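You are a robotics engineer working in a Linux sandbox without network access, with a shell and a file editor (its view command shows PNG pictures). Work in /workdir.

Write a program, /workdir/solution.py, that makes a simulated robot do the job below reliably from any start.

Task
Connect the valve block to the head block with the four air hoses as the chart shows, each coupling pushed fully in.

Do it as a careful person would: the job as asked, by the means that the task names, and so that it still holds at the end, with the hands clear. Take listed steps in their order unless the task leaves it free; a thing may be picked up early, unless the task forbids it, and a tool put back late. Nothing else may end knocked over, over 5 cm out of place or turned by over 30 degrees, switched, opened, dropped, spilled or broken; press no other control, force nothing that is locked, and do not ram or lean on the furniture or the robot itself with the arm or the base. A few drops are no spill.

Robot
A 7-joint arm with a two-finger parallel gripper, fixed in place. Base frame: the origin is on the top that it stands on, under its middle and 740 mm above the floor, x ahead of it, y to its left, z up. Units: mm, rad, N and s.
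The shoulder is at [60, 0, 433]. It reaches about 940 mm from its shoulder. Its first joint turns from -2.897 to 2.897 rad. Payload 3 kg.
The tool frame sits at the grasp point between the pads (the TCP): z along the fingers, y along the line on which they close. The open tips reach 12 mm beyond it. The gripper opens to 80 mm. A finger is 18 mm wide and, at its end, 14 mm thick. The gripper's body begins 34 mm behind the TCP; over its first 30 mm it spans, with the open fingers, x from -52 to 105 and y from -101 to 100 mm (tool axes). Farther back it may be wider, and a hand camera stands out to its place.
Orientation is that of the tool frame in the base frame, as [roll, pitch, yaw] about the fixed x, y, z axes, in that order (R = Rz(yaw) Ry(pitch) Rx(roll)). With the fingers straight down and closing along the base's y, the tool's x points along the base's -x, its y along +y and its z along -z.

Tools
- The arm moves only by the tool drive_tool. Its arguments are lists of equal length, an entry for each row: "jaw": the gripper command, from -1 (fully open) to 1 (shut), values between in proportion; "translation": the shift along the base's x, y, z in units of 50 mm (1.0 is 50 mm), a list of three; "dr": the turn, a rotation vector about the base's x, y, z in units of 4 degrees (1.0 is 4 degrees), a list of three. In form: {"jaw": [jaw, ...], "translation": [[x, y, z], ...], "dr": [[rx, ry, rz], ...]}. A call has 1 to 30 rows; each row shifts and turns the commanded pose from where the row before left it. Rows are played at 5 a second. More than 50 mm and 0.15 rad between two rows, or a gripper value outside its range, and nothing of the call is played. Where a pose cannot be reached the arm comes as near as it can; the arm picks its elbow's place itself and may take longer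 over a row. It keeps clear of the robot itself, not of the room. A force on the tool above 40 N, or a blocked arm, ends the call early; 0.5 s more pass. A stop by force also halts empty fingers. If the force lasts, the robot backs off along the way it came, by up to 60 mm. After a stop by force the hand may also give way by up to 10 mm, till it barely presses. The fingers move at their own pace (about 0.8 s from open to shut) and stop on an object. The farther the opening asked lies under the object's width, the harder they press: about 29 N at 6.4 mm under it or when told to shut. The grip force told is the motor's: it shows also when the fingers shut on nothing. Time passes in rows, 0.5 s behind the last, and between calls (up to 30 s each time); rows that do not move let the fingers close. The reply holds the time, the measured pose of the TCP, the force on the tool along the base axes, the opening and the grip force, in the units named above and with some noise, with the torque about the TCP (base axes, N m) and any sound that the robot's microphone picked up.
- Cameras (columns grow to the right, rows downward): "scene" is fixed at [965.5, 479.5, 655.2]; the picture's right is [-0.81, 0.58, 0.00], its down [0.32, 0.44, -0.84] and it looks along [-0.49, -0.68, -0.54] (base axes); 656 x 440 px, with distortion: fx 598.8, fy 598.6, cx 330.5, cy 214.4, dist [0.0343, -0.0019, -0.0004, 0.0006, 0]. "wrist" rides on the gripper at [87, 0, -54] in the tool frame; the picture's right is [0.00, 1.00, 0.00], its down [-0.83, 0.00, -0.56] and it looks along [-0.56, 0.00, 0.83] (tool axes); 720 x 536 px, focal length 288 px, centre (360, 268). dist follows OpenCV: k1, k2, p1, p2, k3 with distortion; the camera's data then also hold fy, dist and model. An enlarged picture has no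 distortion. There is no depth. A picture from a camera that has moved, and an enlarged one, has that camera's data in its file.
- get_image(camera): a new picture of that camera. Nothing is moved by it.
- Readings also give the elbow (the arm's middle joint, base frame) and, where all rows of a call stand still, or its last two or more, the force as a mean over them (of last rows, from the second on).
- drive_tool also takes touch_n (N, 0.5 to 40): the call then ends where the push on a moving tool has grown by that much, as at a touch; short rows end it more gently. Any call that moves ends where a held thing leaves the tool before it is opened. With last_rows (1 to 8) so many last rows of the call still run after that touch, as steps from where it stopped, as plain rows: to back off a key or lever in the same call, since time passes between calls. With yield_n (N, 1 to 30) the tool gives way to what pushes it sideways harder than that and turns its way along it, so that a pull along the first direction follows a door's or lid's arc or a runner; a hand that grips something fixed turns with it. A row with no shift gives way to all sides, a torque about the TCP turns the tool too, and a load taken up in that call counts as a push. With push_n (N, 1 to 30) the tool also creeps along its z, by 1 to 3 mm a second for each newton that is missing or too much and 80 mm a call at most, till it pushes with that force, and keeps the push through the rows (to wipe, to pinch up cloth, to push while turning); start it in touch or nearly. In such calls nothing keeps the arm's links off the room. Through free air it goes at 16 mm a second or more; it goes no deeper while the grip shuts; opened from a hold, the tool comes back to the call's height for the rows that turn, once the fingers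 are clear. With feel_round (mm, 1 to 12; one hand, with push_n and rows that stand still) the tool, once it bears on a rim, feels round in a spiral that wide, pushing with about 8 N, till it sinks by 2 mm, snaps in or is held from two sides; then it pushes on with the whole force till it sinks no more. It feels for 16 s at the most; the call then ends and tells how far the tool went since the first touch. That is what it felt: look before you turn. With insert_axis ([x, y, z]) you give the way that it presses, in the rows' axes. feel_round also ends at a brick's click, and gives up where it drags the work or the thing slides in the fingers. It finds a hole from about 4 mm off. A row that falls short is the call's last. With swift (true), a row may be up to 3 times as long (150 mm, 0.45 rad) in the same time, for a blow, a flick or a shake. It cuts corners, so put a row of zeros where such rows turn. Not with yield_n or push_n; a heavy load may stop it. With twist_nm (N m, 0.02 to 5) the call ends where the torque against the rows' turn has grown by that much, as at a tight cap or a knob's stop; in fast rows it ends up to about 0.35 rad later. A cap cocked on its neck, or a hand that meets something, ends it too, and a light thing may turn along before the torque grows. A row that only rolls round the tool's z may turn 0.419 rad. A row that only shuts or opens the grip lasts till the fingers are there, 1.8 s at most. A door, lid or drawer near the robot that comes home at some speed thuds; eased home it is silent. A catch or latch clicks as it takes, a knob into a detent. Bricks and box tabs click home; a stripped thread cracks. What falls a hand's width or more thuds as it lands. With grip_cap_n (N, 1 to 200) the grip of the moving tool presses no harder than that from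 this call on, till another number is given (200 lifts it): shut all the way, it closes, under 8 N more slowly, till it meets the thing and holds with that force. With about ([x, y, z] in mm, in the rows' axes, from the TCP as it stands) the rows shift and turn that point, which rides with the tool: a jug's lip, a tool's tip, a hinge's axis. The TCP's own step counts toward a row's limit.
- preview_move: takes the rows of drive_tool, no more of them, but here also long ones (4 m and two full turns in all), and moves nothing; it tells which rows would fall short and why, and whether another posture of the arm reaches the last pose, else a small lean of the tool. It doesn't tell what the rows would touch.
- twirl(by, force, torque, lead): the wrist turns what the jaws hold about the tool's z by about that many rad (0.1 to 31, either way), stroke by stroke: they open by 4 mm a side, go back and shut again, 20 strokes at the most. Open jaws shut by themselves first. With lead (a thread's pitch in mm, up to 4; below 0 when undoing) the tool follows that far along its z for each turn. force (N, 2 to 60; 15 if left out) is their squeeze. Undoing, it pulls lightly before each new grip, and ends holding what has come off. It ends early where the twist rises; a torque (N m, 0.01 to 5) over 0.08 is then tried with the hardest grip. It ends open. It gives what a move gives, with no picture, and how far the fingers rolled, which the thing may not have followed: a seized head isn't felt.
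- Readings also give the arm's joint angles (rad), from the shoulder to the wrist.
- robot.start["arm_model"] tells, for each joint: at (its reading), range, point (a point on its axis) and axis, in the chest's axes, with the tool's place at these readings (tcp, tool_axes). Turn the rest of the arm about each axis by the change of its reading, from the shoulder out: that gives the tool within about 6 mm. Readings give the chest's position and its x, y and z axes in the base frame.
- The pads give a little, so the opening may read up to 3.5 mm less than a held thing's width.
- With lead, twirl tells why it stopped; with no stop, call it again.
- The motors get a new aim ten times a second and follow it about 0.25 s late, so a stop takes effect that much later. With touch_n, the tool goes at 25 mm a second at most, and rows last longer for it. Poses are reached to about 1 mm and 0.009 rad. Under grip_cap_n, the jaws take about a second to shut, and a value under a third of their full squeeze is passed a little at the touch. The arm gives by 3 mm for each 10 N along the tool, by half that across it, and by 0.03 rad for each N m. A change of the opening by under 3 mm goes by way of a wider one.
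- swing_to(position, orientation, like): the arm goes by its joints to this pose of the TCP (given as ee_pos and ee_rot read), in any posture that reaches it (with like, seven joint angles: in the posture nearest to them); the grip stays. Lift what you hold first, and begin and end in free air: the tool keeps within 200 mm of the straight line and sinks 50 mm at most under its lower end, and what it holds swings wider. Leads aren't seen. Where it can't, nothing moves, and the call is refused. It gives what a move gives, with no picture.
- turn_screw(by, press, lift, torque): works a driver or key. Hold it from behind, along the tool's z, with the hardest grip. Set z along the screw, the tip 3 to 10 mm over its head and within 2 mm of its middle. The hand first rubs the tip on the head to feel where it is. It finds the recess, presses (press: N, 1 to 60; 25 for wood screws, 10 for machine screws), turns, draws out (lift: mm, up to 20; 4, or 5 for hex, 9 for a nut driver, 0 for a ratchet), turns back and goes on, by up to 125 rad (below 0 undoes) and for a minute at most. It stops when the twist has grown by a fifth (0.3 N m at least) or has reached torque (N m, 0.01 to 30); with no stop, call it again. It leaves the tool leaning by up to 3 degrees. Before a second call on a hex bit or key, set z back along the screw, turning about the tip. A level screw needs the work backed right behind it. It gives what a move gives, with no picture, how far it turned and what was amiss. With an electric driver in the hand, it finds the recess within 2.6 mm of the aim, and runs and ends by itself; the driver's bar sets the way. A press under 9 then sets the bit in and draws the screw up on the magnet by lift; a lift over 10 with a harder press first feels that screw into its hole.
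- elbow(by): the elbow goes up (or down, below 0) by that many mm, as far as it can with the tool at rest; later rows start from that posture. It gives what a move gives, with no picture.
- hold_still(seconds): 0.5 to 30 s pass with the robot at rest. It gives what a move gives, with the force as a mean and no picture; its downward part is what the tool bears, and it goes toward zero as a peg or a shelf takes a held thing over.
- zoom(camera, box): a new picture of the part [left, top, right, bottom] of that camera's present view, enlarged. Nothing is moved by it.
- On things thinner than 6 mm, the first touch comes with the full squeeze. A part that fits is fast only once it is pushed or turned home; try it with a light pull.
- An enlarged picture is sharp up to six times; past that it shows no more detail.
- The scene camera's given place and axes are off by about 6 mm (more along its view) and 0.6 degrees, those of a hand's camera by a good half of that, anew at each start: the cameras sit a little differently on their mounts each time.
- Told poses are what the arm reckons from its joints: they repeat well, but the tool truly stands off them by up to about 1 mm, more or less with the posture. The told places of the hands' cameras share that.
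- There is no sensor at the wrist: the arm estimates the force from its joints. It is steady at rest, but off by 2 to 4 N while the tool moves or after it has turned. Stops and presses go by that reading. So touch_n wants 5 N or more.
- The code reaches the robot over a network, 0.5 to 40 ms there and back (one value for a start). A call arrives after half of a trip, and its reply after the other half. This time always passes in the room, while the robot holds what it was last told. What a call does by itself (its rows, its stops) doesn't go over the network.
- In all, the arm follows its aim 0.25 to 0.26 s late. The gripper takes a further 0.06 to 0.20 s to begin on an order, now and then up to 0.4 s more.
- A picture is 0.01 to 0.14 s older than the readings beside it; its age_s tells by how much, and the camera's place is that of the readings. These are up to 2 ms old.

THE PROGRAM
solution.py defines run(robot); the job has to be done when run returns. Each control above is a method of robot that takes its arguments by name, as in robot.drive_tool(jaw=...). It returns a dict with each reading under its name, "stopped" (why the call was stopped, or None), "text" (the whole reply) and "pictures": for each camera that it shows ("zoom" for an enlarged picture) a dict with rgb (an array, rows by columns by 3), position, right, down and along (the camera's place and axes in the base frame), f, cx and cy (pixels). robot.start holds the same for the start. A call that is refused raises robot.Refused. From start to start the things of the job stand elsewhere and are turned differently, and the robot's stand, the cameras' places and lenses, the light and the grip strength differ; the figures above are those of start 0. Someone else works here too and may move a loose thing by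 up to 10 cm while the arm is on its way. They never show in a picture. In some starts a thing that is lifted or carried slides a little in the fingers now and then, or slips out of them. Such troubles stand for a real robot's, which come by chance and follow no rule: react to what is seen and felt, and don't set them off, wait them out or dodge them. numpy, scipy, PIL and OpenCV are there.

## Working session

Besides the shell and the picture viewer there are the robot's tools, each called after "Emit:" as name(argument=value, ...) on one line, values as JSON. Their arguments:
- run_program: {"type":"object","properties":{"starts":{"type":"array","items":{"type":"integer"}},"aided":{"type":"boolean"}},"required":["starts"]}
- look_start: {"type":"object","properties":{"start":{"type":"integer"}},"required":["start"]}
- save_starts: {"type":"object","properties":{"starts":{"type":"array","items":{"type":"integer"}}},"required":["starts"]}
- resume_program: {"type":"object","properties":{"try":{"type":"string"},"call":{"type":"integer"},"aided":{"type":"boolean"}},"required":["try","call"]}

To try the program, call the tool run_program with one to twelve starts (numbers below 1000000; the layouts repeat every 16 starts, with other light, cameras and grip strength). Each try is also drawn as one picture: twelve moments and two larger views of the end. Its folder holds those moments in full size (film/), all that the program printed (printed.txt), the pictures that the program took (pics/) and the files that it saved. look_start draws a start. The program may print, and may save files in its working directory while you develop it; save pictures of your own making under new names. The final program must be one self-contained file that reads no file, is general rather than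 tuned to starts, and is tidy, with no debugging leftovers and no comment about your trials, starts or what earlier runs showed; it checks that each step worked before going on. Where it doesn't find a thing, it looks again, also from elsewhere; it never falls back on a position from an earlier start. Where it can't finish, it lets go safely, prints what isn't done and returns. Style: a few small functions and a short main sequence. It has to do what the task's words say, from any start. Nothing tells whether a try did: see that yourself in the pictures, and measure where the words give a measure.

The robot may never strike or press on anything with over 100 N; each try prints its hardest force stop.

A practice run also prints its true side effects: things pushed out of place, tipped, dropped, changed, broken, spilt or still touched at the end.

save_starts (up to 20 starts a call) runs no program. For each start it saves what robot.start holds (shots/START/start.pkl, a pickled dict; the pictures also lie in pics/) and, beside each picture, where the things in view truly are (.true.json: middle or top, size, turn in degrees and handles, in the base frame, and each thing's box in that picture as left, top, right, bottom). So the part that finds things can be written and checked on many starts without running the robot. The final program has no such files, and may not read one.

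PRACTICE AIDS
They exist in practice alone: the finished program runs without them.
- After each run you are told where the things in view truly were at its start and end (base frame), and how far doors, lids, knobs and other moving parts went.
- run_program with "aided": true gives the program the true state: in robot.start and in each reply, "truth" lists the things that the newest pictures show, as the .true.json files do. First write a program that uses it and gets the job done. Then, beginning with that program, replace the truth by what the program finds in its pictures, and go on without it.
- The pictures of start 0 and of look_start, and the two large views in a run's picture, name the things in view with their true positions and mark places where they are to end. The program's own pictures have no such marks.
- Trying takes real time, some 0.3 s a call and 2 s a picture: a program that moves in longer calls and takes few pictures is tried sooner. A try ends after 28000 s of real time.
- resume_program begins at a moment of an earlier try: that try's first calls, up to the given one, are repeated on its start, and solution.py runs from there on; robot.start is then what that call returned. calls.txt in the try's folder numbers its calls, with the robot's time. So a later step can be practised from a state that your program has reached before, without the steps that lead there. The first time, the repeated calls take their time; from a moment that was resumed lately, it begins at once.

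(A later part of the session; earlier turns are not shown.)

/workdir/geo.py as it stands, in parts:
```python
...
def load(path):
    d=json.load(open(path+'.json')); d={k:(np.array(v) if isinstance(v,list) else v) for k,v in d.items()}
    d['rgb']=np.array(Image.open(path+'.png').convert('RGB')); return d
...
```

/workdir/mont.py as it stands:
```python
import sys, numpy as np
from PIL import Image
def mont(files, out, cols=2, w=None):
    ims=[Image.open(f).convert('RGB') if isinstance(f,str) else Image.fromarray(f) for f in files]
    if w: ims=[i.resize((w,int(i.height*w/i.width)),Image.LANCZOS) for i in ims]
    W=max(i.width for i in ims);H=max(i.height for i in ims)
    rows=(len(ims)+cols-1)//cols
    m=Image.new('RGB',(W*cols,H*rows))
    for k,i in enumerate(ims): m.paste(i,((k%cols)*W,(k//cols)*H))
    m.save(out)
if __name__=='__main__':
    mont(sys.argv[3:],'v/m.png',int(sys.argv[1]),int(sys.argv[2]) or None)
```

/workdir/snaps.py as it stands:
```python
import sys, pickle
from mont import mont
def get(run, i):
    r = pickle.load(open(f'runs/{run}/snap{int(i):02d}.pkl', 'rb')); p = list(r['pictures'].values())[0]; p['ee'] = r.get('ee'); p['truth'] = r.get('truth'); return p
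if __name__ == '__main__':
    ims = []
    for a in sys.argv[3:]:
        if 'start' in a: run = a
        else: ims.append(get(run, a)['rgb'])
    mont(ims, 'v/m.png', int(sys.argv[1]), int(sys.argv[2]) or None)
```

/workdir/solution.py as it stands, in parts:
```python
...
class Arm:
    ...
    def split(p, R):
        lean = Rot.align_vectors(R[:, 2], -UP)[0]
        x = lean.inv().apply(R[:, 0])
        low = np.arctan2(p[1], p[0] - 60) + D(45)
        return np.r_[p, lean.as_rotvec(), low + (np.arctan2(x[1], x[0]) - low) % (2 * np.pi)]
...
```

```bash
mkdir -p /workdir/src; cd /workdir; cat > src/a_base.py <<'EOF'
"""Connect the valve block to the head block with four air hoses, as the chart shows.

The hand camera finds the blocks and the chart, reads the chart and locates the
couplings. Each coupling is picked up by its sleeve, measured in the fingers, pushed
into its port and tried with a light pull. Lengths are in mm, in the base frame.
"""
from collections import namedtuple
from itertools import product

import cv2
import numpy as np
from scipy.optimize import least_squares, linear_sum_assignment
from scipy.spatial import cKDTree
from scipy.spatial.transform import Rotation

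DEG = np.pi / 180
UP = np.array([0.0, 0.0, 1.0])
SHOULDER = np.array([60.0, 0.0, 0.0])

BLOCK_TOP, BLOCK_FACE, PORT_HEIGHT = 46.0, 22.0, 26.0
PORTS = (192.0, 144.0, 96.0, 48.0, -48.0, -96.0, -144.0, -192.0)   # along the row of blocks
CHART_SLOPE, CHART_ROWS = 62 * DEG, (201.5, 149.0, 96.5, 44.0)
CHART_NAMES = ((-163.5, 24.5), (133.0, 54.0))                       # middle, half width
SLEEVE_RADIUS, SLEEVE_HALF, STEM, HOSE_RADIUS = 8.0, 14.0, 14.0, 3.0
HUES = {"red": (0, 11, 0.5), "yellow": (50, 12, 0.62),              # hue, tolerance, saturation
        "green": (135, 40, 0.33), "blue": (218, 16, 0.45)}


class Setback(Exception):
    """A step did not work out."""


# ---------------------------------------------------------------- geometry

def unit(v):
    return v / np.linalg.norm(v, axis=-1, keepdims=True)


def heading(angle):
    return np.array([np.cos(angle), np.sin(angle), 0.0])


def bearing(v):
    return np.arctan2(v[1], v[0])


def attitude(yaw, pitch=0.0):
    """Tool axes with the fingers down and the camera toward yaw; pitch leans the hand back."""
    return Rotation.from_euler("ZXY", [yaw, np.pi, pitch]).as_matrix()


def raster(half_width, half_height, step):
    return np.meshgrid(*[np.arange(-round(h / step), round(h / step) + 1) * step
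                         for h in (half_width, half_height)])


class Frame:
    """Where a thing stands on the table: u runs along it, n out of its front."""

    def __init__(self, x, y, angle):
        self.origin, self.angle = np.array([x, y, 0.0]), angle
        self.u, self.n = heading(angle), heading(angle + 90 * DEG)

    def at(self, u, n, z):
        return self.origin + u * self.u + n * self.n + z * UP

    def local(self, points):
        return (points - self.origin) @ np.array([self.u, self.n, UP]).T


def port_place(blocks, port):
    return blocks.at(PORTS[port], BLOCK_FACE, PORT_HEIGHT)


def chart_face(chart, right, up):
    """A point on the chart's leaning face, and the face's right and down directions."""
    rise = np.sin(CHART_SLOPE) * UP - np.cos(CHART_SLOPE) * chart.n
    return chart.origin - right * chart.u + up * rise, -chart.u, -rise


class Picture:
    """A picture of the hand camera, corrected for the camera's mount and colour cast."""

    def __init__(self, shot, mount, gains):
        told = np.array([shot["right"], shot["down"], shot["along"]]).T
        self.shot, self.f, self.centre = shot, shot["f"], np.array([shot["cx"], shot["cy"]])
        self.eye = shot["position"] + told @ mount[:3]
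        self.axes = told @ Rotation.from_rotvec(mount[3:]).as_matrix()
        self.gains = gains

    def project(self, points):
        seen = (points - self.eye) @ self.axes
        return self.centre + self.f * seen[..., :2] / np.maximum(seen[..., 2:], 1.0)

    def rays(self, pixels):
        return unit(((pixels - self.centre) / self.f) @ self.axes[:, :2].T + self.axes[:, 2])

    def pixel_size(self, point):
        return (point - self.eye) @ self.axes[:, 2] / self.f

    def flat(self, middle, right, down, half_width, half_height, step):
        """The head-on view of a rectangle in space."""
        x, y = raster(half_width, half_height, step)
        where = self.project(middle + x[..., None] * right + y[..., None] * down)
        view = cv2.remap(self.shot["rgb"], np.float32(where), None, cv2.INTER_LINEAR)
        return np.float32(view * self.gains)

    def mask(self, colour):
        return coloured(cv2.GaussianBlur(np.float32(self.shot["rgb"] * self.gains), (0, 0), 0.6), colour)


def coloured(rgb, colour):
    hue, tolerance, saturation = HUES[colour]
    h, s, v = cv2.split(cv2.cvtColor(rgb, cv2.COLOR_RGB2HSV))
    return np.uint8((abs((h - hue + 180) % 360 - 180) < tolerance) & (s > saturation) & (s * v > 14))


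EOF
cat > src/b_arm.py <<'EOF'
# ---------------------------------------------------------------- the arm

def unwound(position, axes):
    """A pose as position, lean and yaw, with the yaw inside the range of the wrist."""
    lean = Rotation.align_vectors(axes[:, 2], -UP)[0]
    lowest = bearing(position - SHOULDER) + 55 * DEG
    yaw = lowest + (bearing(lean.inv().apply(axes[:, 0])) - lowest) % (2 * np.pi)
    return np.r_[position, lean.as_rotvec(), yaw]


def rows_along(poses, step, turn):
    """The rows of drive_tool that lead through these poses."""
    rows = []
    for start, end in zip(poses, poses[1:]):
        a, b = unwound(*start), unwound(*end)
        count = int(max(np.linalg.norm((b - a)[:3]) / step, np.linalg.norm((b - a)[3:]) / turn)) + 1
        way = np.linspace(a, b, count + 1)
        turns = Rotation.from_rotvec(way[:, 3:6]) * Rotation.from_rotvec(way[:, 6:] * UP)
        rows += list(np.c_[np.diff(way[:, :3], axis=0) / 50,
                           (turns[1:] * turns[:-1].inv()).as_rotvec() / (4 * DEG)])
    return np.array(rows)


class Arm:
    """The robot with its commanded pose, its last readings and its camera's corrections."""

    def __init__(self, robot):
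        self.robot, self.reply, self.opening = robot, robot.start, 80.0
        self.aim = self.pose()
        self.mount, self.gains = np.zeros(6), np.ones(3)

    def pose(self):
        return np.array(self.reply["ee_pos"]), Rotation.from_euler("xyz", self.reply["ee_rot"]).as_matrix()

    def force(self):
        return np.array(self.reply.get("mean force", self.reply["force"]))

    def arguments(self, rows):
        return dict(jaw=[1 - self.opening / 40] * len(rows),
                    translation=rows[:, :3].tolist(), dr=rows[:, 3:].tolist())

    def reaches(self, *poses):
        rows = rows_along([self.aim, *poses], 150, 0.6)
        return "fall short" not in self.robot.preview_move(**self.arguments(rows[:30]))["text"]

    def move(self, *poses, step=40.0, rest=0, **options):
        """Go through the poses; False if the arm was stopped or fell short."""
        rows = np.vstack([rows_along([self.aim, *poses], step, 0.13), np.zeros((rest, 6))])
        for first in range(0, len(rows), 30):
            self.reply = self.robot.drive_tool(**self.arguments(rows[first:first + 30]), **options)
            if self.reply["stopped"] or "out of reach" in self.reply["text"]:
                self.aim = self.pose()
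                return False
        self.aim = poses[-1]
        return True

    def go(self, *poses, **options):
        if not self.move(*poses, **options):
            raise Setback(self.reply["stopped"] or "a pose is out of reach")

    def shift(self, by, **options):
        return self.move((self.aim[0] + by, self.aim[1]), **options)

    def grip(self, opening):
        self.opening = opening
        self.move(self.aim)
        return self.reply["grip_width"]

    def picture(self):
        return Picture(self.robot.get_image(camera="wrist")["pictures"]["wrist"], self.mount, self.gains)


EOF
cat > src/c_survey.py <<'EOF'
# ---------------------------------------------------------------- blocks and chart

def best_match(picture, pattern, feature, step, rectangles):
    """Score, place and rectangle index of the pattern's best match on any of the rectangles."""
    found = []
    for index, (middle, right, down, *size) in enumerate(rectangles):
        view = feature(picture.flat(middle, right, down, *size, step))
        scores = cv2.matchTemplate(view, np.float32(pattern), cv2.TM_CCOEFF_NORMED)
        _, score, _, spot = cv2.minMaxLoc(np.where(scores < 0.999, scores, 0))
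        x, y = (spot - (np.array(scores.shape[::-1]) - 1) / 2) * step
        found.append((score, middle + x * right + y * down, index))
    return max(found, key=lambda match: match[0])


def whiteness(rgb):
    return rgb.min(axis=2)


def warmth(rgb):
    return (rgb[..., 0] - rgb[..., 2]) / (rgb.sum(axis=2) + 60)


def match_blocks(picture, around, reach, angles, step):
    """Score and frame of the best match for the two blocks' white and black top labels."""
    u, n = raster(240, 32, step)
    label = (abs(abs(u) - 120) < 100) & (abs(n) < BLOCK_FACE)
    pattern = np.dstack([np.where(label, np.where(n > -6, 130, 65), 60), np.where(label, 0, 50)])
    planes = [(around + BLOCK_TOP * UP, heading(a), heading(a + 90 * DEG), 240 + reach, 32 + reach)
              for a in angles]
    score, place, index = best_match(picture, pattern, lambda rgb: np.dstack([whiteness(rgb), 300 * warmth(rgb)]),
                                     step, planes)
    return score, Frame(*place[:2], angles[index])


def view_from(arm, frame, place, yaw, pitch):
    """A picture with the tool at this place and yaw (degrees) in the frame."""
    arm.go((frame.at(*place), attitude(frame.angle + yaw * DEG, pitch * DEG)), rest=1)
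    return arm.picture()


def find_blocks(arm):
    """Sweep the table from high up; confirm each likely match from straight above it."""
    arm.shift((420 - arm.aim[0][2]) * UP)
    for angle in np.array([15, 50, -20, 85, -55]) * DEG:
        station = Frame(*(SHOULDER + 420 * heading(angle))[:2], angle)
        picture = view_from(arm, station, (0, 0, 450), 270, 30)
        _, guess = match_blocks(picture, station.origin, 420, np.arange(0, 360, 3) * DEG, 4)
        if 250 < np.linalg.norm(guess.origin - SHOULDER) < 620:
            picture = view_from(arm, guess, (0, 30, 340), 270, 25)
            score, blocks = match_blocks(picture, guess.origin, 40, guess.angle + np.arange(-5, 5.1, 0.5) * DEG, 2)
            if score > 0.6:
                return blocks
    raise Setback("the blocks were not found")


def spot_ports(picture, blocks, reach):
    """The pixel of each port whose ring this picture shows."""
    radius = np.hypot(*raster(13, 13, 0.25))
    ring = cv2.GaussianBlur(np.float32((radius > 6) & (radius < 10.5)), (0, 0), 2)
    for port in range(len(PORTS)):
        place = port_place(blocks, port)
        if unit(picture.eye - place) @ blocks.n > 0.25:
            score, place, _ = best_match(picture, ring, warmth, 0.25, [(place, blocks.u, UP, 13 + reach, 13 + reach)])
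            if score > 0.8:
                yield port, picture.project(place)


def fit_ports(shots, blocks):
    """The blocks' frame and the camera's mount that explain the ports in all these shots."""
    def errors(x):
        frame, pictures = Frame(*x[:3]), [Picture(shot, x[3:], 1) for shot in shots]
        misses = [(pictures[i].project(port_place(frame, port)) - pixel) / 0.7 for i, port, pixel in seen]
        return np.r_[np.ravel(misses), x[3:6] / 4, x[6:] / 0.007]

    x = np.r_[blocks.origin[:2], blocks.angle, np.zeros(6)]
    for reach in (20, 4):
        seen = [(i, *spot) for i, shot in enumerate(shots)
                for spot in spot_ports(Picture(shot, x[3:], 1), Frame(*x[:3]), reach)]
        x = least_squares(errors, x, loss="soft_l1", x_scale="jac").x
    if len(seen) < 14 or np.median(abs(errors(x))) > 1.5:
        raise Setback("the ports were not found")
    return Frame(*x[:3]), x[3:]


def measure_blocks(arm, blocks):
    """Look at the ports from all sides: that fixes their places and the camera's corrections."""
    views = (((0, 170, 110), 270, 55), ((50, 120, 120), 350, 0), ((-30, 120, 120), 170, 0),
             ((120, 70, 120), 100, 0), ((-40, 70, 120), 100, 0))
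    pictures = [view_from(arm, blocks, *view) for view in views]
    blocks, arm.mount = fit_ports([picture.shot for picture in pictures], blocks)
    return blocks


def match_chart(picture, blocks):
    """Score and frame of the best match for the chart's table, behind the blocks."""
    def search(frames, reach, step):
        x, y = raster(200, 110, step)
        off_row = np.min([abs(122 - y - row) for row in CHART_ROWS], axis=0)
        in_name = np.any([abs(x - middle) < half for middle, half in CHART_NAMES], axis=0)
        pattern = off_row > np.where(in_name, 19, np.where(abs(x) < 150, 5, -1))
        score, place, index = best_match(picture, pattern, whiteness, step,
                                         [(*chart_face(frame, 0, 122), 200 + reach, 110) for frame in frames])
        frame = frames[index]
        return score, Frame(*frame.at(frame.local(place)[0], 0, 0)[:2], frame.angle)

    def around(frame, offsets, turns):
        return [Frame(*frame.at(0, n, 0)[:2], frame.angle + turn * DEG) for n in offsets for turn in turns]

    _, chart = search(around(blocks, range(-420, -90, 10), range(-24, 25, 4)), 300, 5)
    return search(around(chart, range(-10, 11, 2), range(-4, 5)), 12, 2.5)


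def lettering(ink):
    """The light lettering in a grey patch, cut to its outline and scaled to one size."""
    strokes = cv2.threshold(np.uint8(cv2.normalize(ink, None, 0, 255, cv2.NORM_MINMAX)), 0, 1, cv2.THRESH_OTSU)[1]
    x, y, w, h = cv2.boundingRect(cv2.medianBlur(strokes, 3))
    sized = cv2.resize(ink[y:y + h + 1, x:x + w + 1], (64, 24), interpolation=cv2.INTER_AREA)
    sized = cv2.GaussianBlur(sized, (0, 0), 1.2)
    return unit((sized - sized.mean()).ravel())


def port_labels(picture, blocks):
    """The lettering over each port; what a hose covers counts as blank."""
    labels = []
    for u in PORTS:
        rgb = picture.flat(blocks.at(u, 8, BLOCK_TOP), -blocks.u, blocks.n, 23, 11, 0.4)
        covered = cv2.dilate(sum(coloured(rgb, colour) for colour in HUES), np.ones((9, 9))) > 0
        ink = cv2.morphologyEx(rgb.mean(axis=2), cv2.MORPH_BLACKHAT, np.ones((15, 15)))
        labels.append(lettering(np.where(covered, 0, ink)))
    return np.array(labels)


def read_chart(picture, chart, labels):
    """The two ports of each hose colour: the chart's names are matched to the ports' labels."""
    names = np.array([lettering(whiteness(picture.flat(*chart_face(chart, x, row), half - 4, 16, 0.6)))
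                      for row in CHART_ROWS for x, half in CHART_NAMES])
    likeness = names @ labels.T
    ports = linear_sum_assignment(likeness, maximize=True)[1]
    bars = [picture.flat(*chart_face(chart, -30, row), 90, 4, 1) for row in CHART_ROWS]
    colours = [max(HUES, key=lambda colour: coloured(bar, colour).sum()) for bar in bars]
    plan = {colour: sorted(pair) for colour, pair in zip(colours, ports.reshape(-1, 2).tolist())}
    sound = len(plan) == len(HUES) and all(PORTS[a] > 0 > PORTS[b] for a, b in plan.values())
    return plan if sound and np.median(likeness[range(len(ports)), ports]) > 0.6 else None


def study_chart(arm, blocks):
    """Where the chart stands and what it says. The labels' white sets the colour balance."""
    for u in (30, 130, -20):
        picture = view_from(arm, blocks, (u, 30, 190), 270, 25)
        white = np.median(picture.flat(blocks.at(0, 8, BLOCK_TOP), blocks.u, blocks.n, 210, 11, 1), axis=(0, 1))
        picture.gains = arm.gains = white.mean() / white
        labels = port_labels(picture, blocks)
        picture = view_from(arm, blocks, (u, 80, 260), 270, 70)
        score, chart = match_chart(picture, blocks)
        plan = read_chart(picture, chart, labels) if score > 0.55 else None
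        if plan:
            return chart, plan
    raise Setback("the chart could not be read")


EOF
cat > src/dev.py <<'EOF'


# ---- development wrapper
import pickle as _pickle, time as _time
_LOG = []
_init = Picture.__init__
def _wrap_robot(robot):
    class R:
        start, Refused = robot.start, robot.Refused
        calls = 0
        truth = robot.start.get('truth')
        def __getattr__(s, name):
            def f(**kw):
                r = getattr(robot, name)(**kw); R.calls += 1
                if r.get('pictures'):
                    R.truth = r.get('truth')
                    for p in r['pictures'].values(): p['call'] = R.calls
                rec = {k: v for k, v in r.items() if k != 'pictures'}
                if r.get('pictures'): rec['shot'] = {k: v for k, v in list(r['pictures'].values())[0].items() if k != 'rgb'}
                _LOG.append((R.calls, name, kw, rec))
                extra = [x for x in r['text'].split('\n') if not x.startswith(('time', 'ee_', 'force', 'wrist_t', 'grip_', 'joint', 'elbow:', 'chest', 'mean force', 'taken', 'every row')) and 'times; it has' not in x]
                if extra: print(f'   [{R.calls} {name}]', '; '.join(extra).replace('; the commanded pose now lies on the row\'s line, as far along as the tool got', '')[:170])
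                return r
            return f
    return R()
_run = run
def run(robot):
    global ROBOT
    ROBOT = _wrap_robot(robot)
    try:
        _run(ROBOT)
    finally:
        _pickle.dump(_LOG, open('log.pkl', 'wb'))
def _trace(name, fmt):
    f = globals()[name]
    def g(*a, **k):
        r = f(*a, **k); s = fmt(r, *a, **k)
        if s: print(f'[{ROBOT.calls}] {name}:', s)
        return r
    globals()[name] = g
def _fr(f): return f'{f.origin[:2].round(1)} {f.angle / DEG:.2f}'
def _keep(key, val): _LOG.append((ROBOT.calls, key, None, val)); return ''
_trace('match_blocks', lambda r, *a: f'{r[0]:.2f} {_fr(r[1])}')
_trace('match_chart', lambda r, *a: f'{r[0]:.2f} {_fr(r[1])}' + _keep('chart', (*r[1].origin[:2], r[1].angle)) + _keep('gains', a[0].gains))
_trace('fit_ports', lambda r, *a: f'{_fr(r[0])} {r[1][:3].round(1)} {(r[1][3:] / DEG).round(2)}' + _keep('cal', ((*r[0].origin[:2], r[0].angle), r[1])))
_trace('read_chart', lambda r, *a: str(r))
EOF
cat > src/x_surveyonly.py <<'EOF'
def run(robot):
    arm = Arm(robot)
    blocks = measure_blocks(arm, find_blocks(arm))
    chart, plan = study_chart(arm, blocks)
    for place in ((-30, 50, 300), (50, -40, 300), (150, 50, 300)):
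        view_from(arm, blocks, place, 270, 25)
EOF
cat src/a_base.py src/b_arm.py src/c_survey.py > sol_core.py; cat sol_core.py src/x_surveyonly.py src/dev.py > solution.py
python3 -c "
from sol_core import *
from snaps import get
import time
for run in ('005_start0','005_start13','005_start3'):
    P=lambda i,m=np.zeros(6),g=1: Picture(get(run,i),m,g)
    t=time.time();s,g=match_blocks(P(0),np.array([420,174,0.]),420,np.arange(0,360,3)*DEG,4);print(s,g.origin,g.angle/DEG,time.time()-t)
    s,g=match_blocks(P(1),g.origin,40,g.angle+np.arange(-5,5.1,.5)*DEG,2);print(s,g.origin,g.angle/DEG)
    b,m=fit_ports([get(run,i) for i in (4,5,7,9,10)],g);print(b.origin,b.angle/DEG,m.round(3),time.time()-t)
    s,c=match_chart(P(2,m),b);print(s,c.origin,c.angle/DEG,time.time()-t)
    print(read_chart(P(2,m),c,port_labels(P(1,m),b)))
"
```

```text
0.6754127144813538 [436. -78.   0.] 0.0 1.90384840965271
0.6886825561523438 [432.05251152 -84.03467768   0.        ] 0.5
[430.3899332  -86.31558317   0.        ] 0.048379126988162706 [-6.950e-01 -8.150e-01 -6.363e+00  2.000e-03  5.000e-03  9.000e-03] 2.5061981678009033
0.6771346926689148 [ 368.39740988 -332.80985366    0.        ] 6.048379126988164 3.3935747146606445
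{'red': [0, 6], 'blue': [1, 4], 'yellow': [2, 7], 'green': [3, 5]}
0.7135562300682068 [384. -86.   0.] 0.0 2.090799570083618
0.6990727782249451 [386.01737692 -84.01752922   0.        ] -0.5
[380.03921919 -87.35058295   0.        ] -0.023086593506150204 [ 5.280e-01 -2.499e+00  4.004e+00 -2.000e-03  7.000e-03 -3.000e-03] 2.710190773010254
0.752131462097168 [ 419.9441228  -323.36668127    0.        ] 0.9769134064938498 3.6129250526428223
{'red': [0, 6], 'blue': [1, 4], 'yellow': [2, 7], 'green': [3, 5]}
0.5856571197509766 [298.37763364 386.13203436   0.        ] 45.0 2.0508999824523926
0.7119069695472717 [294.13499295 387.54624792   0.        ] 45.0
[295.64744907 383.90816935   0.        ] 45.11995853944925 [ 1.007e+00 -1.278e+00 -2.348e+00  3.000e-03 -2.000e-03 -3.000e-03] 2.6813628673553467
0.7435362339019775 [517.2158516  297.33657153   0.        ] 46.11995853944925 3.691749095916748
{'red': [0, 6], 'blue': [1, 4], 'yellow': [2, 7], 'green': [3, 5]}
```

Emit:
run_program(starts=[4,6,7,9,11,14,15], aided=true)

```text
start 4: the program ran to its end; ended at 38 s after 25 calls; force stops 0; side effects: none; picture: runs/008_start4/film.png
truly, at the start (base frame, mm): red hose middle [510.0, -130.0, 4.0]; red coupling middle [779.0, -115.0, 8.0], turned 93.0 degrees; red coupling middle [241.0, -142.0, 8.0], turned 93.0 degrees; blue hose middle [589.0, -189.0, 4.0]; blue coupling middle [821.0, -162.0, 8.0], turned 96.0 degrees; blue coupling middle [356.0, -214.0, 8.0], turned 96.0 degrees; yellow hose middle [562.0, -86.0, 4.0]; yellow coupling middle [810.0, -78.0, 8.0], turned 92.0 degrees; yellow coupling middle [313.0, -96.0, 8.0], turned 92.0 degrees; green hose middle [459.0, -139.0, 16.0]; green coupling middle [638.0, -39.0, 56.0], turned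 130.0 degrees; green coupling middle [255.0, -182.0, 8.0], turned 91.0 degrees; hose chart middle [479.0, -392.0, 133.0], turned 174.0 degrees; pack of hose clips middle [85.0, -450.0, 20.0], turned 174.0 degrees
truly, at the end (base frame, mm): red hose middle [510.0, -130.0, 4.0]; red coupling middle [779.0, -115.0, 8.0], turned 93.0 degrees; red coupling middle [241.0, -142.0, 8.0], turned 93.0 degrees; blue hose middle [589.0, -189.0, 4.0]; blue coupling middle [821.0, -162.0, 8.0], turned 96.0 degrees; blue coupling middle [356.0, -214.0, 8.0], turned 96.0 degrees; yellow hose middle [562.0, -86.0, 4.0]; yellow coupling middle [810.0, -78.0, 8.0], turned 92.0 degrees; yellow coupling middle [313.0, -96.0, 8.0], turned 92.0 degrees; green hose middle [459.0, -139.0, 16.0]; green coupling middle [638.0, -39.0, 56.0], turned 130.0 degrees; green coupling middle [255.0, -182.0, 8.0], turned 91.0 degrees
[3] match_blocks: 0.74 [477.7 -39.3] 0.00
[5] match_blocks: 0.73 [477.7 -37.3] 0.00
[15] fit_ports: [479.2 -36.9] 0.01 [-0.2 -0.3  0. ] [-0.15 -0.36  0.06]
[19] match_chart: 0.77 [ 486.7 -297.5] -5.99
[19] read_chart: {'red': [0, 6], 'blue': [1, 4], 'yellow': [2, 7], 'green': [3, 5]}

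start 6: the program ran to its end; ended at 38 s after 25 calls; force stops 0; side effects: none; picture: runs/008_start6/film.png
truly, at the start (base frame, mm): red hose middle [485.0, -174.0, 4.0]; red coupling middle [754.0, -171.0, 8.0], turned 90.0 degrees; red coupling middle [216.0, -174.0, 8.0], turned 90.0 degrees; blue hose middle [431.0, -254.0, 6.0]; blue coupling middle [660.0, -303.0, 8.0], turned 77.0 degrees; blue coupling middle [200.0, -216.0, 8.0], turned 83.0 degrees; yellow hose middle [581.0, -275.0, 4.0]; yellow coupling middle [830.0, -270.0, 8.0], turned 90.0 degrees; yellow coupling middle [332.0, -282.0, 8.0], turned 91.0 degrees; green hose middle [511.0, -219.0, 4.0]; green coupling middle [725.0, -225.0, 8.0], turned 88.0 degrees; green coupling middle [297.0, -210.0, 8.0], turned 88.0 degrees; hose chart middle [493.0, -418.0, 133.0], turned -179.0 degrees; pack of hose clips middle [85.0, -500.0, 20.0], turned 174.0 degrees
truly, at the end (base frame, mm): red hose middle [485.0, -174.0, 4.0]; red coupling middle [754.0, -171.0, 8.0], turned 90.0 degrees; red coupling middle [216.0, -174.0, 8.0], turned 90.0 degrees; blue hose middle [431.0, -254.0, 6.0]; blue coupling middle [660.0, -303.0, 8.0], turned 77.0 degrees; blue coupling middle [200.0, -216.0, 8.0], turned 83.0 degrees; yellow hose middle [581.0, -275.0, 4.0]; yellow coupling middle [830.0, -270.0, 8.0], turned 90.0 degrees; yellow coupling middle [332.0, -282.0, 8.0], turned 91.0 degrees; green hose middle [511.0, -219.0, 4.0]; green coupling middle [725.0, -225.0, 8.0], turned 88.0 degrees; green coupling middle [297.0, -210.0, 8.0], turned 88.0 degrees
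[3] match_blocks: 0.72 [477.7 -87.3] 0.00
[5] match_blocks: 0.74 [477.7 -89.3] 0.00
[15] fit_ports: [479.9 -86.8] -0.05 [-2.1  2.  -3.9] [-0.16 -0.15 -0.  ]
[19] match_chart: 0.75 [ 492.3 -320.8] -0.05
[19] read_chart: {'red': [0, 6], 'blue': [1, 4], 'yellow': [2, 7], 'green': [3, 5]}

start 7: the program ran to its end; ended at 39 s after 25 calls; force stops 0; side effects: none; picture: runs/008_start7/film.png
truly, at the start (base frame, mm): red hose middle [551.0, -154.0, 4.0]; red coupling middle [819.0, -179.0, 8.0], turned 87.0 degrees; red coupling middle [283.0, -129.0, 8.0], turned 90.0 degrees; blue hose middle [518.0, -224.0, 4.0]; blue coupling middle [750.0, -195.0, 8.0], turned 97.0 degrees; blue coupling middle [285.0, -250.0, 8.0], turned 97.0 degrees; yellow hose middle [534.0, 32.0, 4.0]; yellow coupling middle [781.0, 1.0, 8.0], turned 83.0 degrees; yellow coupling middle [287.0, 62.0, 8.0], turned 83.0 degrees; green hose middle [444.0, -149.0, 6.0]; green coupling middle [642.0, -78.0, 8.0], turned 117.0 degrees; green coupling middle [233.0, -170.0, 8.0], turned 88.0 degrees; hose chart middle [524.0, -390.0, 133.0], turned -175.0 degrees
truly, at the end (base frame, mm): red hose middle [551.0, -154.0, 4.0]; red coupling middle [819.0, -179.0, 8.0], turned 87.0 degrees; red coupling middle [283.0, -129.0, 8.0], turned 90.0 degrees; blue hose middle [518.0, -224.0, 4.0]; blue coupling middle [750.0, -195.0, 8.0], turned 97.0 degrees; blue coupling middle [285.0, -250.0, 8.0], turned 97.0 degrees; yellow hose middle [534.0, 32.0, 4.0]; yellow coupling middle [781.0, 1.0, 8.0], turned 83.0 degrees; yellow coupling middle [287.0, 62.0, 8.0], turned 83.0 degrees; green hose middle [444.0, -149.0, 6.0]; green coupling middle [642.0, -78.0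, 8.0], turned 117.0 degrees; green coupling middle [233.0, -170.0, 8.0], turned 88.0 degrees
[3] match_blocks: 0.71 [481.7 -39.3] 0.00
[5] match_blocks: 0.70 [481.7 -39.3] 0.50
[15] fit_ports: [479.9 -36.4] 0.06 [ 0.6  3.5 -2.1] [-0.07  0.13  0.25]
[19] match_chart: 0.73 [ 517.6 -293.8] 4.06
[19] read_chart: {'red': [0, 6], 'blue': [1, 4], 'yellow': [2, 7], 'green': [3, 5]}

start 9: the program ran to its end; ended at 39 s after 25 calls; force stops 0; side effects: none; picture: runs/008_start9/film.png
truly, at the start (base frame, mm): red hose middle [425.0, 188.0, 4.0]; red coupling middle [600.0, 393.0, 8.0], turned 139.0 degrees; red coupling middle [255.0, -19.0, 8.0], turned 144.0 degrees; blue hose middle [638.0, 177.0, 4.0]; blue coupling middle [825.0, 318.0, 8.0], turned 127.0 degrees; blue coupling middle [451.0, 37.0, 8.0], turned 127.0 degrees; yellow hose middle [382.0, 349.0, 4.0]; yellow coupling middle [557.0, 526.0, 8.0], turned 135.0 degrees; yellow coupling middle [208.0, 171.0, 8.0], turned 135.0 degrees; green hose middle [381.0, 100.0, 6.0]; green coupling middle [555.0, 222.0, 8.0], turned 130.0 degrees; green coupling middle [188.0, 11.0, 8.0], turned 110.0 degrees
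truly, at the end (base frame, mm): red hose middle [425.0, 188.0, 4.0]; red coupling middle [600.0, 393.0, 8.0], turned 139.0 degrees; red coupling middle [255.0, -19.0, 8.0], turned 144.0 degrees; blue hose middle [638.0, 177.0, 4.0]; blue coupling middle [825.0, 318.0, 8.0], turned 127.0 degrees; blue coupling middle [451.0, 37.0, 8.0], turned 127.0 degrees; yellow hose middle [382.0, 349.0, 4.0]; yellow coupling middle [557.0, 526.0, 8.0], turned 135.0 degrees; yellow coupling middle [208.0, 171.0, 8.0], turned 135.0 degrees; green hose middle [381.0, 100.0, 6.0]; green coupling middle [555.0, 222.0, 8.0], turned 130.0 degrees; green coupling middle [188.0, 11.0, 8.0], turned 110.0 degrees
[3] match_blocks: 0.69 [369.5 238.8] 45.00
[5] match_blocks: 0.67 [368.1 243.1] 45.00
[15] fit_ports: [365.8 242.7] 45.07 [-1.1  1.  -7. ] [-0.19  0.24  0.01]
[19] match_chart: 0.71 [573.9  77.2] 43.07
[19] read_chart: {'red': [0, 6], 'blue': [1, 4], 'yellow': [2, 7], 'green': [3, 5]}

start 11: the program ran to its end; ended at 39 s after 25 calls; force stops 0; side effects: none; picture: runs/008_start11/film.png
truly, at the start (base frame, mm): red hose middle [564.0, -156.0, 4.0]; red coupling middle [833.0, -132.0, 8.0], turned 97.0 degrees; red coupling middle [296.0, -174.0, 8.0], turned 96.0 degrees; blue hose middle [439.0, -232.0, 5.0]; blue coupling middle [667.0, -283.0, 8.0], turned 75.0 degrees; blue coupling middle [210.0, -180.0, 8.0], turned 75.0 degrees; yellow hose middle [526.0, -38.0, 4.0]; yellow coupling middle [773.0, -64.0, 8.0], turned 84.0 degrees; yellow coupling middle [278.0, -12.0, 8.0], turned 84.0 degrees; green hose middle [586.0, -269.0, 4.0]; green coupling middle [794.0, -219.0, 8.0], turned 102.0 degrees; green coupling middle [377.0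, -316.0, 8.0], turned 103.0 degrees; hose chart middle [520.0, -457.0, 133.0], turned 177.0 degrees
truly, at the end (base frame, mm): red hose middle [564.0, -156.0, 4.0]; red coupling middle [833.0, -132.0, 8.0], turned 97.0 degrees; red coupling middle [296.0, -174.0, 8.0], turned 96.0 degrees; blue hose middle [439.0, -232.0, 5.0]; blue coupling middle [667.0, -283.0, 8.0], turned 75.0 degrees; blue coupling middle [210.0, -180.0, 8.0], turned 75.0 degrees; yellow hose middle [526.0, -38.0, 4.0]; yellow coupling middle [773.0, -64.0, 8.0], turned 84.0 degrees; yellow coupling middle [278.0, -12.0, 8.0], turned 84.0 degrees; green hose middle [586.0, -269.0, 4.0]; green coupling middle [794.0, -219.0, 8.0], turned 102.0 degrees; green coupling middle [377.0, -316.0, 8.0], turned 103.0 degrees
[3] match_blocks: 0.78 [477.7 -87.3] 0.00
[5] match_blocks: 0.74 [477.7 -89.3] 0.00
[15] fit_ports: [480.3 -87.7] 0.04 [-1.7  1.5 -8. ] [-0.21 -0.26 -0.16]
[19] match_chart: 0.76 [ 522.9 -360.7] -2.96
[19] read_chart: {'red': [0, 6], 'blue': [1, 4], 'yellow': [2, 7], 'green': [3, 5]}

start 14: the program ran to its end; ended at 39 s after 25 calls; force stops 0; side effects: none; picture: runs/008_start14/film.png
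truly, at the start (base frame, mm): red hose middle [463.0, -136.0, 6.0]; red coupling middle [724.0, -192.0, 8.0], turned -110.0 degrees; red coupling middle [196.0, -128.0, 9.0], turned -87.0 degrees; blue hose middle [438.0, -285.0, 4.0]; blue coupling middle [672.0, -289.0, 8.0], turned 89.0 degrees; blue coupling middle [205.0, -279.0, 8.0], turned 89.0 degrees; yellow hose middle [555.0, -156.0, 4.0]; yellow coupling middle [803.0, -146.0, 8.0], turned 91.0 degrees; yellow coupling middle [308.0, -145.0, 8.0], turned 79.0 degrees; green hose middle [479.0, -229.0, 4.0]; green coupling middle [693.0, -222.0, 8.0], turned 91.0 degrees; green coupling middle [265.0, -232.0, 8.0], turned 91.0 degrees; hose chart middle [516.0, -438.0, 133.0], turned -174.0 degrees; pack of hose clips middle [85.0, -500.0, 20.0], turned 174.0 degrees
truly, at the end (base frame, mm): red hose middle [463.0, -136.0, 6.0]; red coupling middle [724.0, -192.0, 8.0], turned -110.0 degrees; red coupling middle [196.0, -128.0, 9.0], turned -87.0 degrees; blue hose middle [438.0, -285.0, 4.0]; blue coupling middle [672.0, -289.0, 8.0], turned 89.0 degrees; blue coupling middle [205.0, -279.0, 8.0], turned 89.0 degrees; yellow hose middle [555.0, -156.0, 4.0]; yellow coupling middle [803.0, -146.0, 8.0], turned 91.0 degrees; yellow coupling middle [308.0, -145.0, 8.0], turned 79.0 degrees; green hose middle [479.0, -229.0, 4.0]; green coupling middle [693.0, -222.0, 8.0], turned 91.0 degrees; green coupling middle [265.0, -232.0, 8.0], turned 91.0 degrees
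[3] match_blocks: 0.72 [477.7 -87.3] 0.00
[5] match_blocks: 0.72 [475.7 -87.3] 0.00
[15] fit_ports: [478.6 -87. ] 0.02 [-1.8  1.9  1.7] [-0.05 -0.06  0.23]
[19] match_chart: 0.74 [ 503.2 -341.7] 6.02
[19] read_chart: {'red': [0, 6], 'blue': [1, 4], 'yellow': [2, 7], 'green': [3, 5]}

start 15: the program ran to its end; ended at 39 s after 25 calls; force stops 0; side effects: none; picture: runs/008_start15/film.png
truly, at the start (base frame, mm): red hose middle [466.0, 175.0, 6.0]; red coupling middle [657.0, 363.0, 8.0], turned 130.0 degrees; red coupling middle [274.0, -10.0, 12.0], turned 137.0 degrees; blue hose middle [486.0, 75.0, 4.0]; blue coupling middle [646.0, 245.0, 8.0], turned 137.0 degrees; blue coupling middle [324.0, -94.0, 8.0], turned 137.0 degrees; yellow hose middle [376.0, 171.0, 4.0]; yellow coupling middle [566.0, 333.0, 8.0], turned 131.0 degrees; yellow coupling middle [188.0, 9.0, 8.0], turned 131.0 degrees; green hose middle [380.0, 71.0, 8.0]; green coupling middle [574.0, 142.0, 9.0], turned 88.0 degrees; green coupling middle [207.0, -52.0, 9.0], turned 120.0 degrees; hose chart middle [591.0, -21.0, 133.0], turned -138.0 degrees
truly, at the end (base frame, mm): red hose middle [466.0, 175.0, 6.0]; red coupling middle [657.0, 363.0, 8.0], turned 130.0 degrees; red coupling middle [274.0, -10.0, 12.0], turned 137.0 degrees; blue hose middle [486.0, 75.0, 4.0]; blue coupling middle [646.0, 245.0, 8.0], turned 137.0 degrees; blue coupling middle [324.0, -94.0, 8.0], turned 137.0 degrees; yellow hose middle [376.0, 171.0, 4.0]; yellow coupling middle [566.0, 333.0, 8.0], turned 131.0 degrees; yellow coupling middle [188.0, 9.0, 8.0], turned 131.0 degrees; green hose middle [380.0, 71.0, 8.0]; green coupling middle [574.0, 142.0, 9.0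], turned 88.0 degrees; green coupling middle [207.0, -52.0, 9.0], turned 120.0 degrees
[3] match_blocks: 0.74 [369.5 244.5] 45.00
[5] match_blocks: 0.73 [369.5 241.6] 44.50
[15] fit_ports: [366.2 242.5] 44.94 [-1.9  2.2  9.6] [-0.06  0.48 -0.32]
[19] match_chart: 0.77 [527.7  52.4] 40.94
[19] read_chart: {'red': [0, 6], 'blue': [1, 4], 'yellow': [2, 7], 'green': [3, 5]}
```

```bash
cd /workdir; cat > src/d_hoses.py <<'EOF'
# ---------------------------------------------------------------- hoses and couplings

Piece = namedtuple("Piece", "middle axis radius")     # a sleeve (axis toward its stem) or a bit of hose
Hose = namedtuple("Hose", "line sleeves")             # points along the hose, and its couplings
CIRCLE = np.array([heading(angle)[:2] for angle in np.arange(0, 360, 10) * DEG])


def axis_at(yaw, rise):
    return np.cos(rise) * heading(yaw) + np.sin(rise) * UP


def rims(sleeve, along=(-SLEEVE_HALF, SLEEVE_HALF)):
    """Points on circles round a sleeve."""
    side = unit(np.cross(sleeve.axis, UP))
    circle = sleeve.radius * CIRCLE @ [side, np.cross(side, sleeve.axis)]
    return np.vstack([sleeve.middle + s * sleeve.axis + circle for s in along])


def outline(pixels):
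    """How far the pixels reach in each direction."""
    return (pixels @ CIRCLE.T).max(axis=0)


def disc(radius):
    return cv2.getStructuringElement(cv2.MORPH_ELLIPSE, (2 * int(radius) + 1,) * 2)


def seen_outline(picture, mask, sleeve, slack):
    """The outline of the patch of colour where the sleeve is expected, if there is one."""
    size, expected = picture.pixel_size(sleeve.middle), np.zeros_like(mask)
    cv2.fillConvexPoly(expected, cv2.convexHull(np.int32(picture.project(rims(sleeve)).round())), 1)
    thick = cv2.distanceTransform(mask, cv2.DIST_L2, 5) * size > 4.5
    core = thick & (cv2.distanceTransform(1 - expected, cv2.DIST_L2, 5) * size < slack)
    patch = mask & (cv2.distanceTransform(np.uint8(~core), cv2.DIST_L2, 5) * size < 11)
    if core.any() and patch.sum() > 0.4 * expected.sum():
        return outline(np.argwhere(patch)[:, ::-1])
    return None


def fit_sleeve(pictures, masks, sleeve_at, spread, slack):
    """The sleeve whose outlines fit the pictures, and the misfit in mm in the last of them.

    sleeve_at turns a vector of deviations, each about as large as spread, into a sleeve.
    """
    def misses(x, picture, seen):
        return outline(picture.project(rims(sleeve_at(x)))) - seen

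    def errors(x):
        return np.r_[np.ravel([misses(x, *view) for view in views]), x / spread]

    x = np.zeros(len(spread))
    views = [(p, seen_outline(p, mask, sleeve_at(x), slack)) for p, mask in zip(pictures, masks)]
    views = [(p, seen) for p, seen in views if seen is not None]
    if not views:
        return sleeve_at(x), np.inf
    x = least_squares(errors, x, loss="soft_l1", x_scale=spread).x
    last = views[-1][0]
    misfit = abs(misses(x, *views[-1])).mean() * last.pixel_size(sleeve_at(x).middle)
    return sleeve_at(x), misfit if last is pictures[-1] else np.inf


def fit_loose_sleeve(pictures, masks, guess):
    def sleeve_at(x):
        return Piece(guess.middle + x[:3], axis_at(bearing(guess.axis) + x[3], x[4]), SLEEVE_RADIUS)

    return fit_sleeve(pictures, masks, sleeve_at, np.array([5, 5, 5, 0.4, 0.1]), 5)


def lift_pixels(picture, pixels, others, images):
    """For each pixel the point on its ray that the other views' images support best, and that support."""
    heights, rays = np.arange(HOSE_RADIUS, 110, 1.5), picture.rays(pixels)[:, None]
    points = picture.eye + rays * ((heights - picture.eye[2]) / rays[..., 2])[..., None]
    support = sum(cv2.remap(image, np.float32(other.project(points)), None, cv2.INTER_LINEAR)
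                  for other, image in zip(others, images) if other is not picture) - 0.002 * heights
    return points[range(len(pixels)), support.argmax(axis=1)], support.max(axis=1)


def find_hose(pictures, colour, is_open_space):
    """A hose's centre line and sleeves, from several pictures taken from above."""
    masks = [picture.mask(colour) for picture in pictures]
    thin, thick = ([cv2.GaussianBlur(np.float32(mask), (0, 0), blur / p.pixel_size(p.eye * [1, 1, 0]))
                    for p, mask in zip(pictures, masks)] for blur in (2.0, 7.0))
    line, bulges = [np.zeros((0, 3))], []
    for picture, fine, coarse in zip(pictures, thin, thick):
        ridge = np.argwhere((fine > 0.5) & (fine > 0.96 * cv2.dilate(fine, None)))[:20000, ::-1]
        peaks = np.argwhere((coarse > 0.5) & (coarse == cv2.dilate(coarse, disc(7))))[:20000, ::-1]
        if len(ridge):
            points, support = lift_pixels(picture, ridge, pictures, thin)
            line.append(points[(support > 0.5) & is_open_space(points)])
        if len(peaks):
            points, support = lift_pixels(picture, peaks, pictures, thick)
            bulges += [(s, p) for s, p, fair in zip(support, points, is_open_space(points)) if s > 0.45 and fair]
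    line, sleeves = np.vstack(line), []
    for _, middle in sorted(bulges, key=lambda bulge: -bulge[0]):
        tail = line[abs(np.linalg.norm(line - middle, axis=1) - 34) < 10]
        if len(tail) and all(np.linalg.norm(middle - sleeve.middle) > 15 for sleeve in sleeves):
            away = middle - np.median(tail, axis=0)
            if np.linalg.norm(away) > 22:
                sleeves.append(fit_loose_sleeve(pictures, masks, Piece(middle, unit(away), SLEEVE_RADIUS))[0])
    return Hose(line, sleeves[:2])


EOF
cat > replay.py <<'EOF'
import pickle, glob, numpy as np
from PIL import Image
class Log:
    def __init__(s, run):
        s.dir = f'/workdir/runs/{run}'; s.log = pickle.load(open(s.dir + '/log.pkl', 'rb'))
        files = sorted(f for f in glob.glob(s.dir + '/pics/*.png') if '/000_' not in f)
        s.shots = [(c, r) for c, n, k, r in s.log if k is not None and 'shot' in r]
        files = files[len(files) - len(s.shots):]
        s.files = dict(zip([c for c, r in s.shots], files)); s.calls = [c for c, r in s.shots]
    def kept(s, key, all=False):
        v = [(c, r) for c, n, k, r in s.log if n == key]
        return v if all else v[-1][1]
    def rec(s, call): return dict(s.shots)[call]
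    def shot(s, call): return dict(s.rec(call)['shot'], rgb=np.array(Image.open(s.files[call]).convert('RGB')))
    def pic(s, call):
        from sol_core import Picture
        return Picture(s.shot(call), s.kept('cal')[1], s.kept('gains'))
    def frames(s):
        from sol_core import Frame
        return Frame(*s.kept('cal')[0]), Frame(*s.kept('chart'))
    def couplings(s, call, colour): return [t for t in s.rec(call).get('truth', []) if t['name'] == colour + ' coupling']
EOF
cat src/a_base.py src/b_arm.py src/c_survey.py src/d_hoses.py > sol_core.py; cat > t_hoses.py <<'EOF'
from sol_core import *
from replay import Log
from mont import mont
import time
ims=[]
for st in (4,6,7,9,11,14,15):
    L=Log(f'008_start{st}'); b,c=L.frames(); ps=[L.pic(k) for k in L.calls[-3:]]
    def ok(p):
        q=c.local(p); return ((abs(q[:,0])>215)|(q[:,1]>-5))&(abs(b.local(p)[:,0]-40)<480)
    im=np.uint8(ps[0].flat(b.at(30,-90,4),-b.u,b.n,420,190,1).clip(0,255))//2
    t=time.time();out=[]
    for col in HUES:
        h=find_hose(ps,col,ok)
        for p in h.line:
            q=b.local(p); x,y=int(420-(q[0]-30)),int(q[1]+280)
            if 0<=x<840 and 0<=y<380: im[y,x]=(255,255,255) if q[2]<7 else (0,255,255) if q[2]<14 else (255,0,255)
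        for s in h.sleeves:
            q=b.local(np.array([s.middle,s.middle+28*s.axis]))
            cv2.arrowedLine(im,*[(int(450-a[0]),int(a[1]+280)) for a in q],(0,255,0),1)
            cen=s.middle+2*s.axis
            T=min(L.couplings(L.calls[-1],col),key=lambda t:np.linalg.norm(cen-t['centre']))
            out.append(f"{col[0]}{(cen-T['centre']).round(1)}{(bearing(s.axis)/DEG-T['yaw'])%180-90:.0f},{np.arcsin(s.axis[2])/DEG:.0f}/{T['tilt']-90}")
    print(st,L.kept('gains').round(2),round(time.time()-t,1),len(out),' '.join(out).replace('  ',' ').replace('[ ','['))
    ims.append(im)
mont(ims[:2]+ims[3:],'v/m.png',2)
EOF
python3 t_hoses.py
```

```text
4 [0.96 1.   1.04] 1.6 8 r[-1.2 -0.1 2.1]3,-20/0 r[0.4 0.4 -0.4]-2,-26/0 y[-2.8 0.4 -0.3]0,5/0 y[1.8 -0.7 -1.5]-0,-16/0 g[-1.8 1.  1.3]5,-17/0 g[0.1 -0.2 -2. ]-9,-34/11 b[-1.5 0.  0.4]9,-23/0 b[1.6 -1.1 -1.2]-10,-29/0
6 [0.94 1.01 1.06] 4.1 8 r[-1.4 -0.5 0.3]4,-22/0 r[1. -0.6 2.3]-4,-29/0 y[1. 0.9 1.7]-1,3/0 y[0.6 0. 1.9]-1,-5/0 g[-1.1 -0.3 -0.1]5,-18/0 g[0.5 0.1 1.7]-8,-29/0 b[1.4 -0.7 1. ]-13,-32/-3 b[-4. -1.3 -5.5]10,-28/0
7 [0.98 1.01 1.02] 0.6 8 r[1.7 1.1 0. ]-5,-21/0 r[0.3 0.3 2.9]5,-23/0 y[-2.4 0.7 0.4]-3,-11/0 y[2. -0.3 -0.3]3,-17/0 g[-0.3 1.  2.1]7,-20/0 g[1.  1. -2.5]-9,-40/0 b[-0.1 0.7 1.8]9,-22/0 b[1.5 1.1 -0.1]-13,-28/0
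9 [0.96 1.01 1.04] 0.6 8 r[-0.8 -1.3 1.9]2,-20/0 r[0.9 0.8 -0.2]-2,-25/0 y[-0.2 -0.9 2.9]-3,-13/0 y[2.4 1.5 -2.7]4,-18/0 g[0.6 0.6 -0.6]-11,-34/0 g[-1.1 -0.4 1.8]9,-21/-2 b[-0.8 -0.2 -0.6]17,-29/0 b[-66.9 -53.8 -5. ]-5,0/0
11 [0.98 1.01 1.01] 0.6 8 r[-0.6 -0.4 1.7]3,-21/0 r[1.  0. -0.1]-4,-26/0 y[0.3 -0.6 -0. ]2,8/0 y[2. -1.2 -0.8]5,-19/0 g[-0.8 0.4 1.2]9,-23/0 g[1.3 -0. -1.4]-11,-27/0 b[1. -0.5 -0.1]-11,-34/-3 b[1.2 0.9 2.6]11,-25/0
14 [0.96 0.99 1.05] 1.7 8 r[-1.7 -0.1 0.5]1,-29/1 r[-3.4 1.2 2.1]-1,-24/4 y[-2.2 2.4 3.3]-1,-3/0 y[-0.1 -0.5 -1.1]-1,-12/0 g[-3.  1.2 1.9]6,-19/0 g[-1.6 0. -0.2]-8,-28/0 b[-0.8 -0.3 -2. ]-16,-30/0 b[-9.9 -2.4 -8.1]14,-28/0
15 [0.98 1.02 1.  ] 1.0 8 r[-0.4 -1.2 0.7]2,-22/-1 r[0.2 0.4 2.8]-5,-26/0 y[-8.4 -9.5 -17.9]-3,10/0 y[0.3 0.7 2.7]-1,-16/0 g[1.9 0.7 -0.1]-1,-22/-3 g[0.3 0.8 0.9]12,-17/3 b[1.2 1.5 0.3]-18,-33/0 b[0.2 -0.2 -0.2]9,-21/0
```

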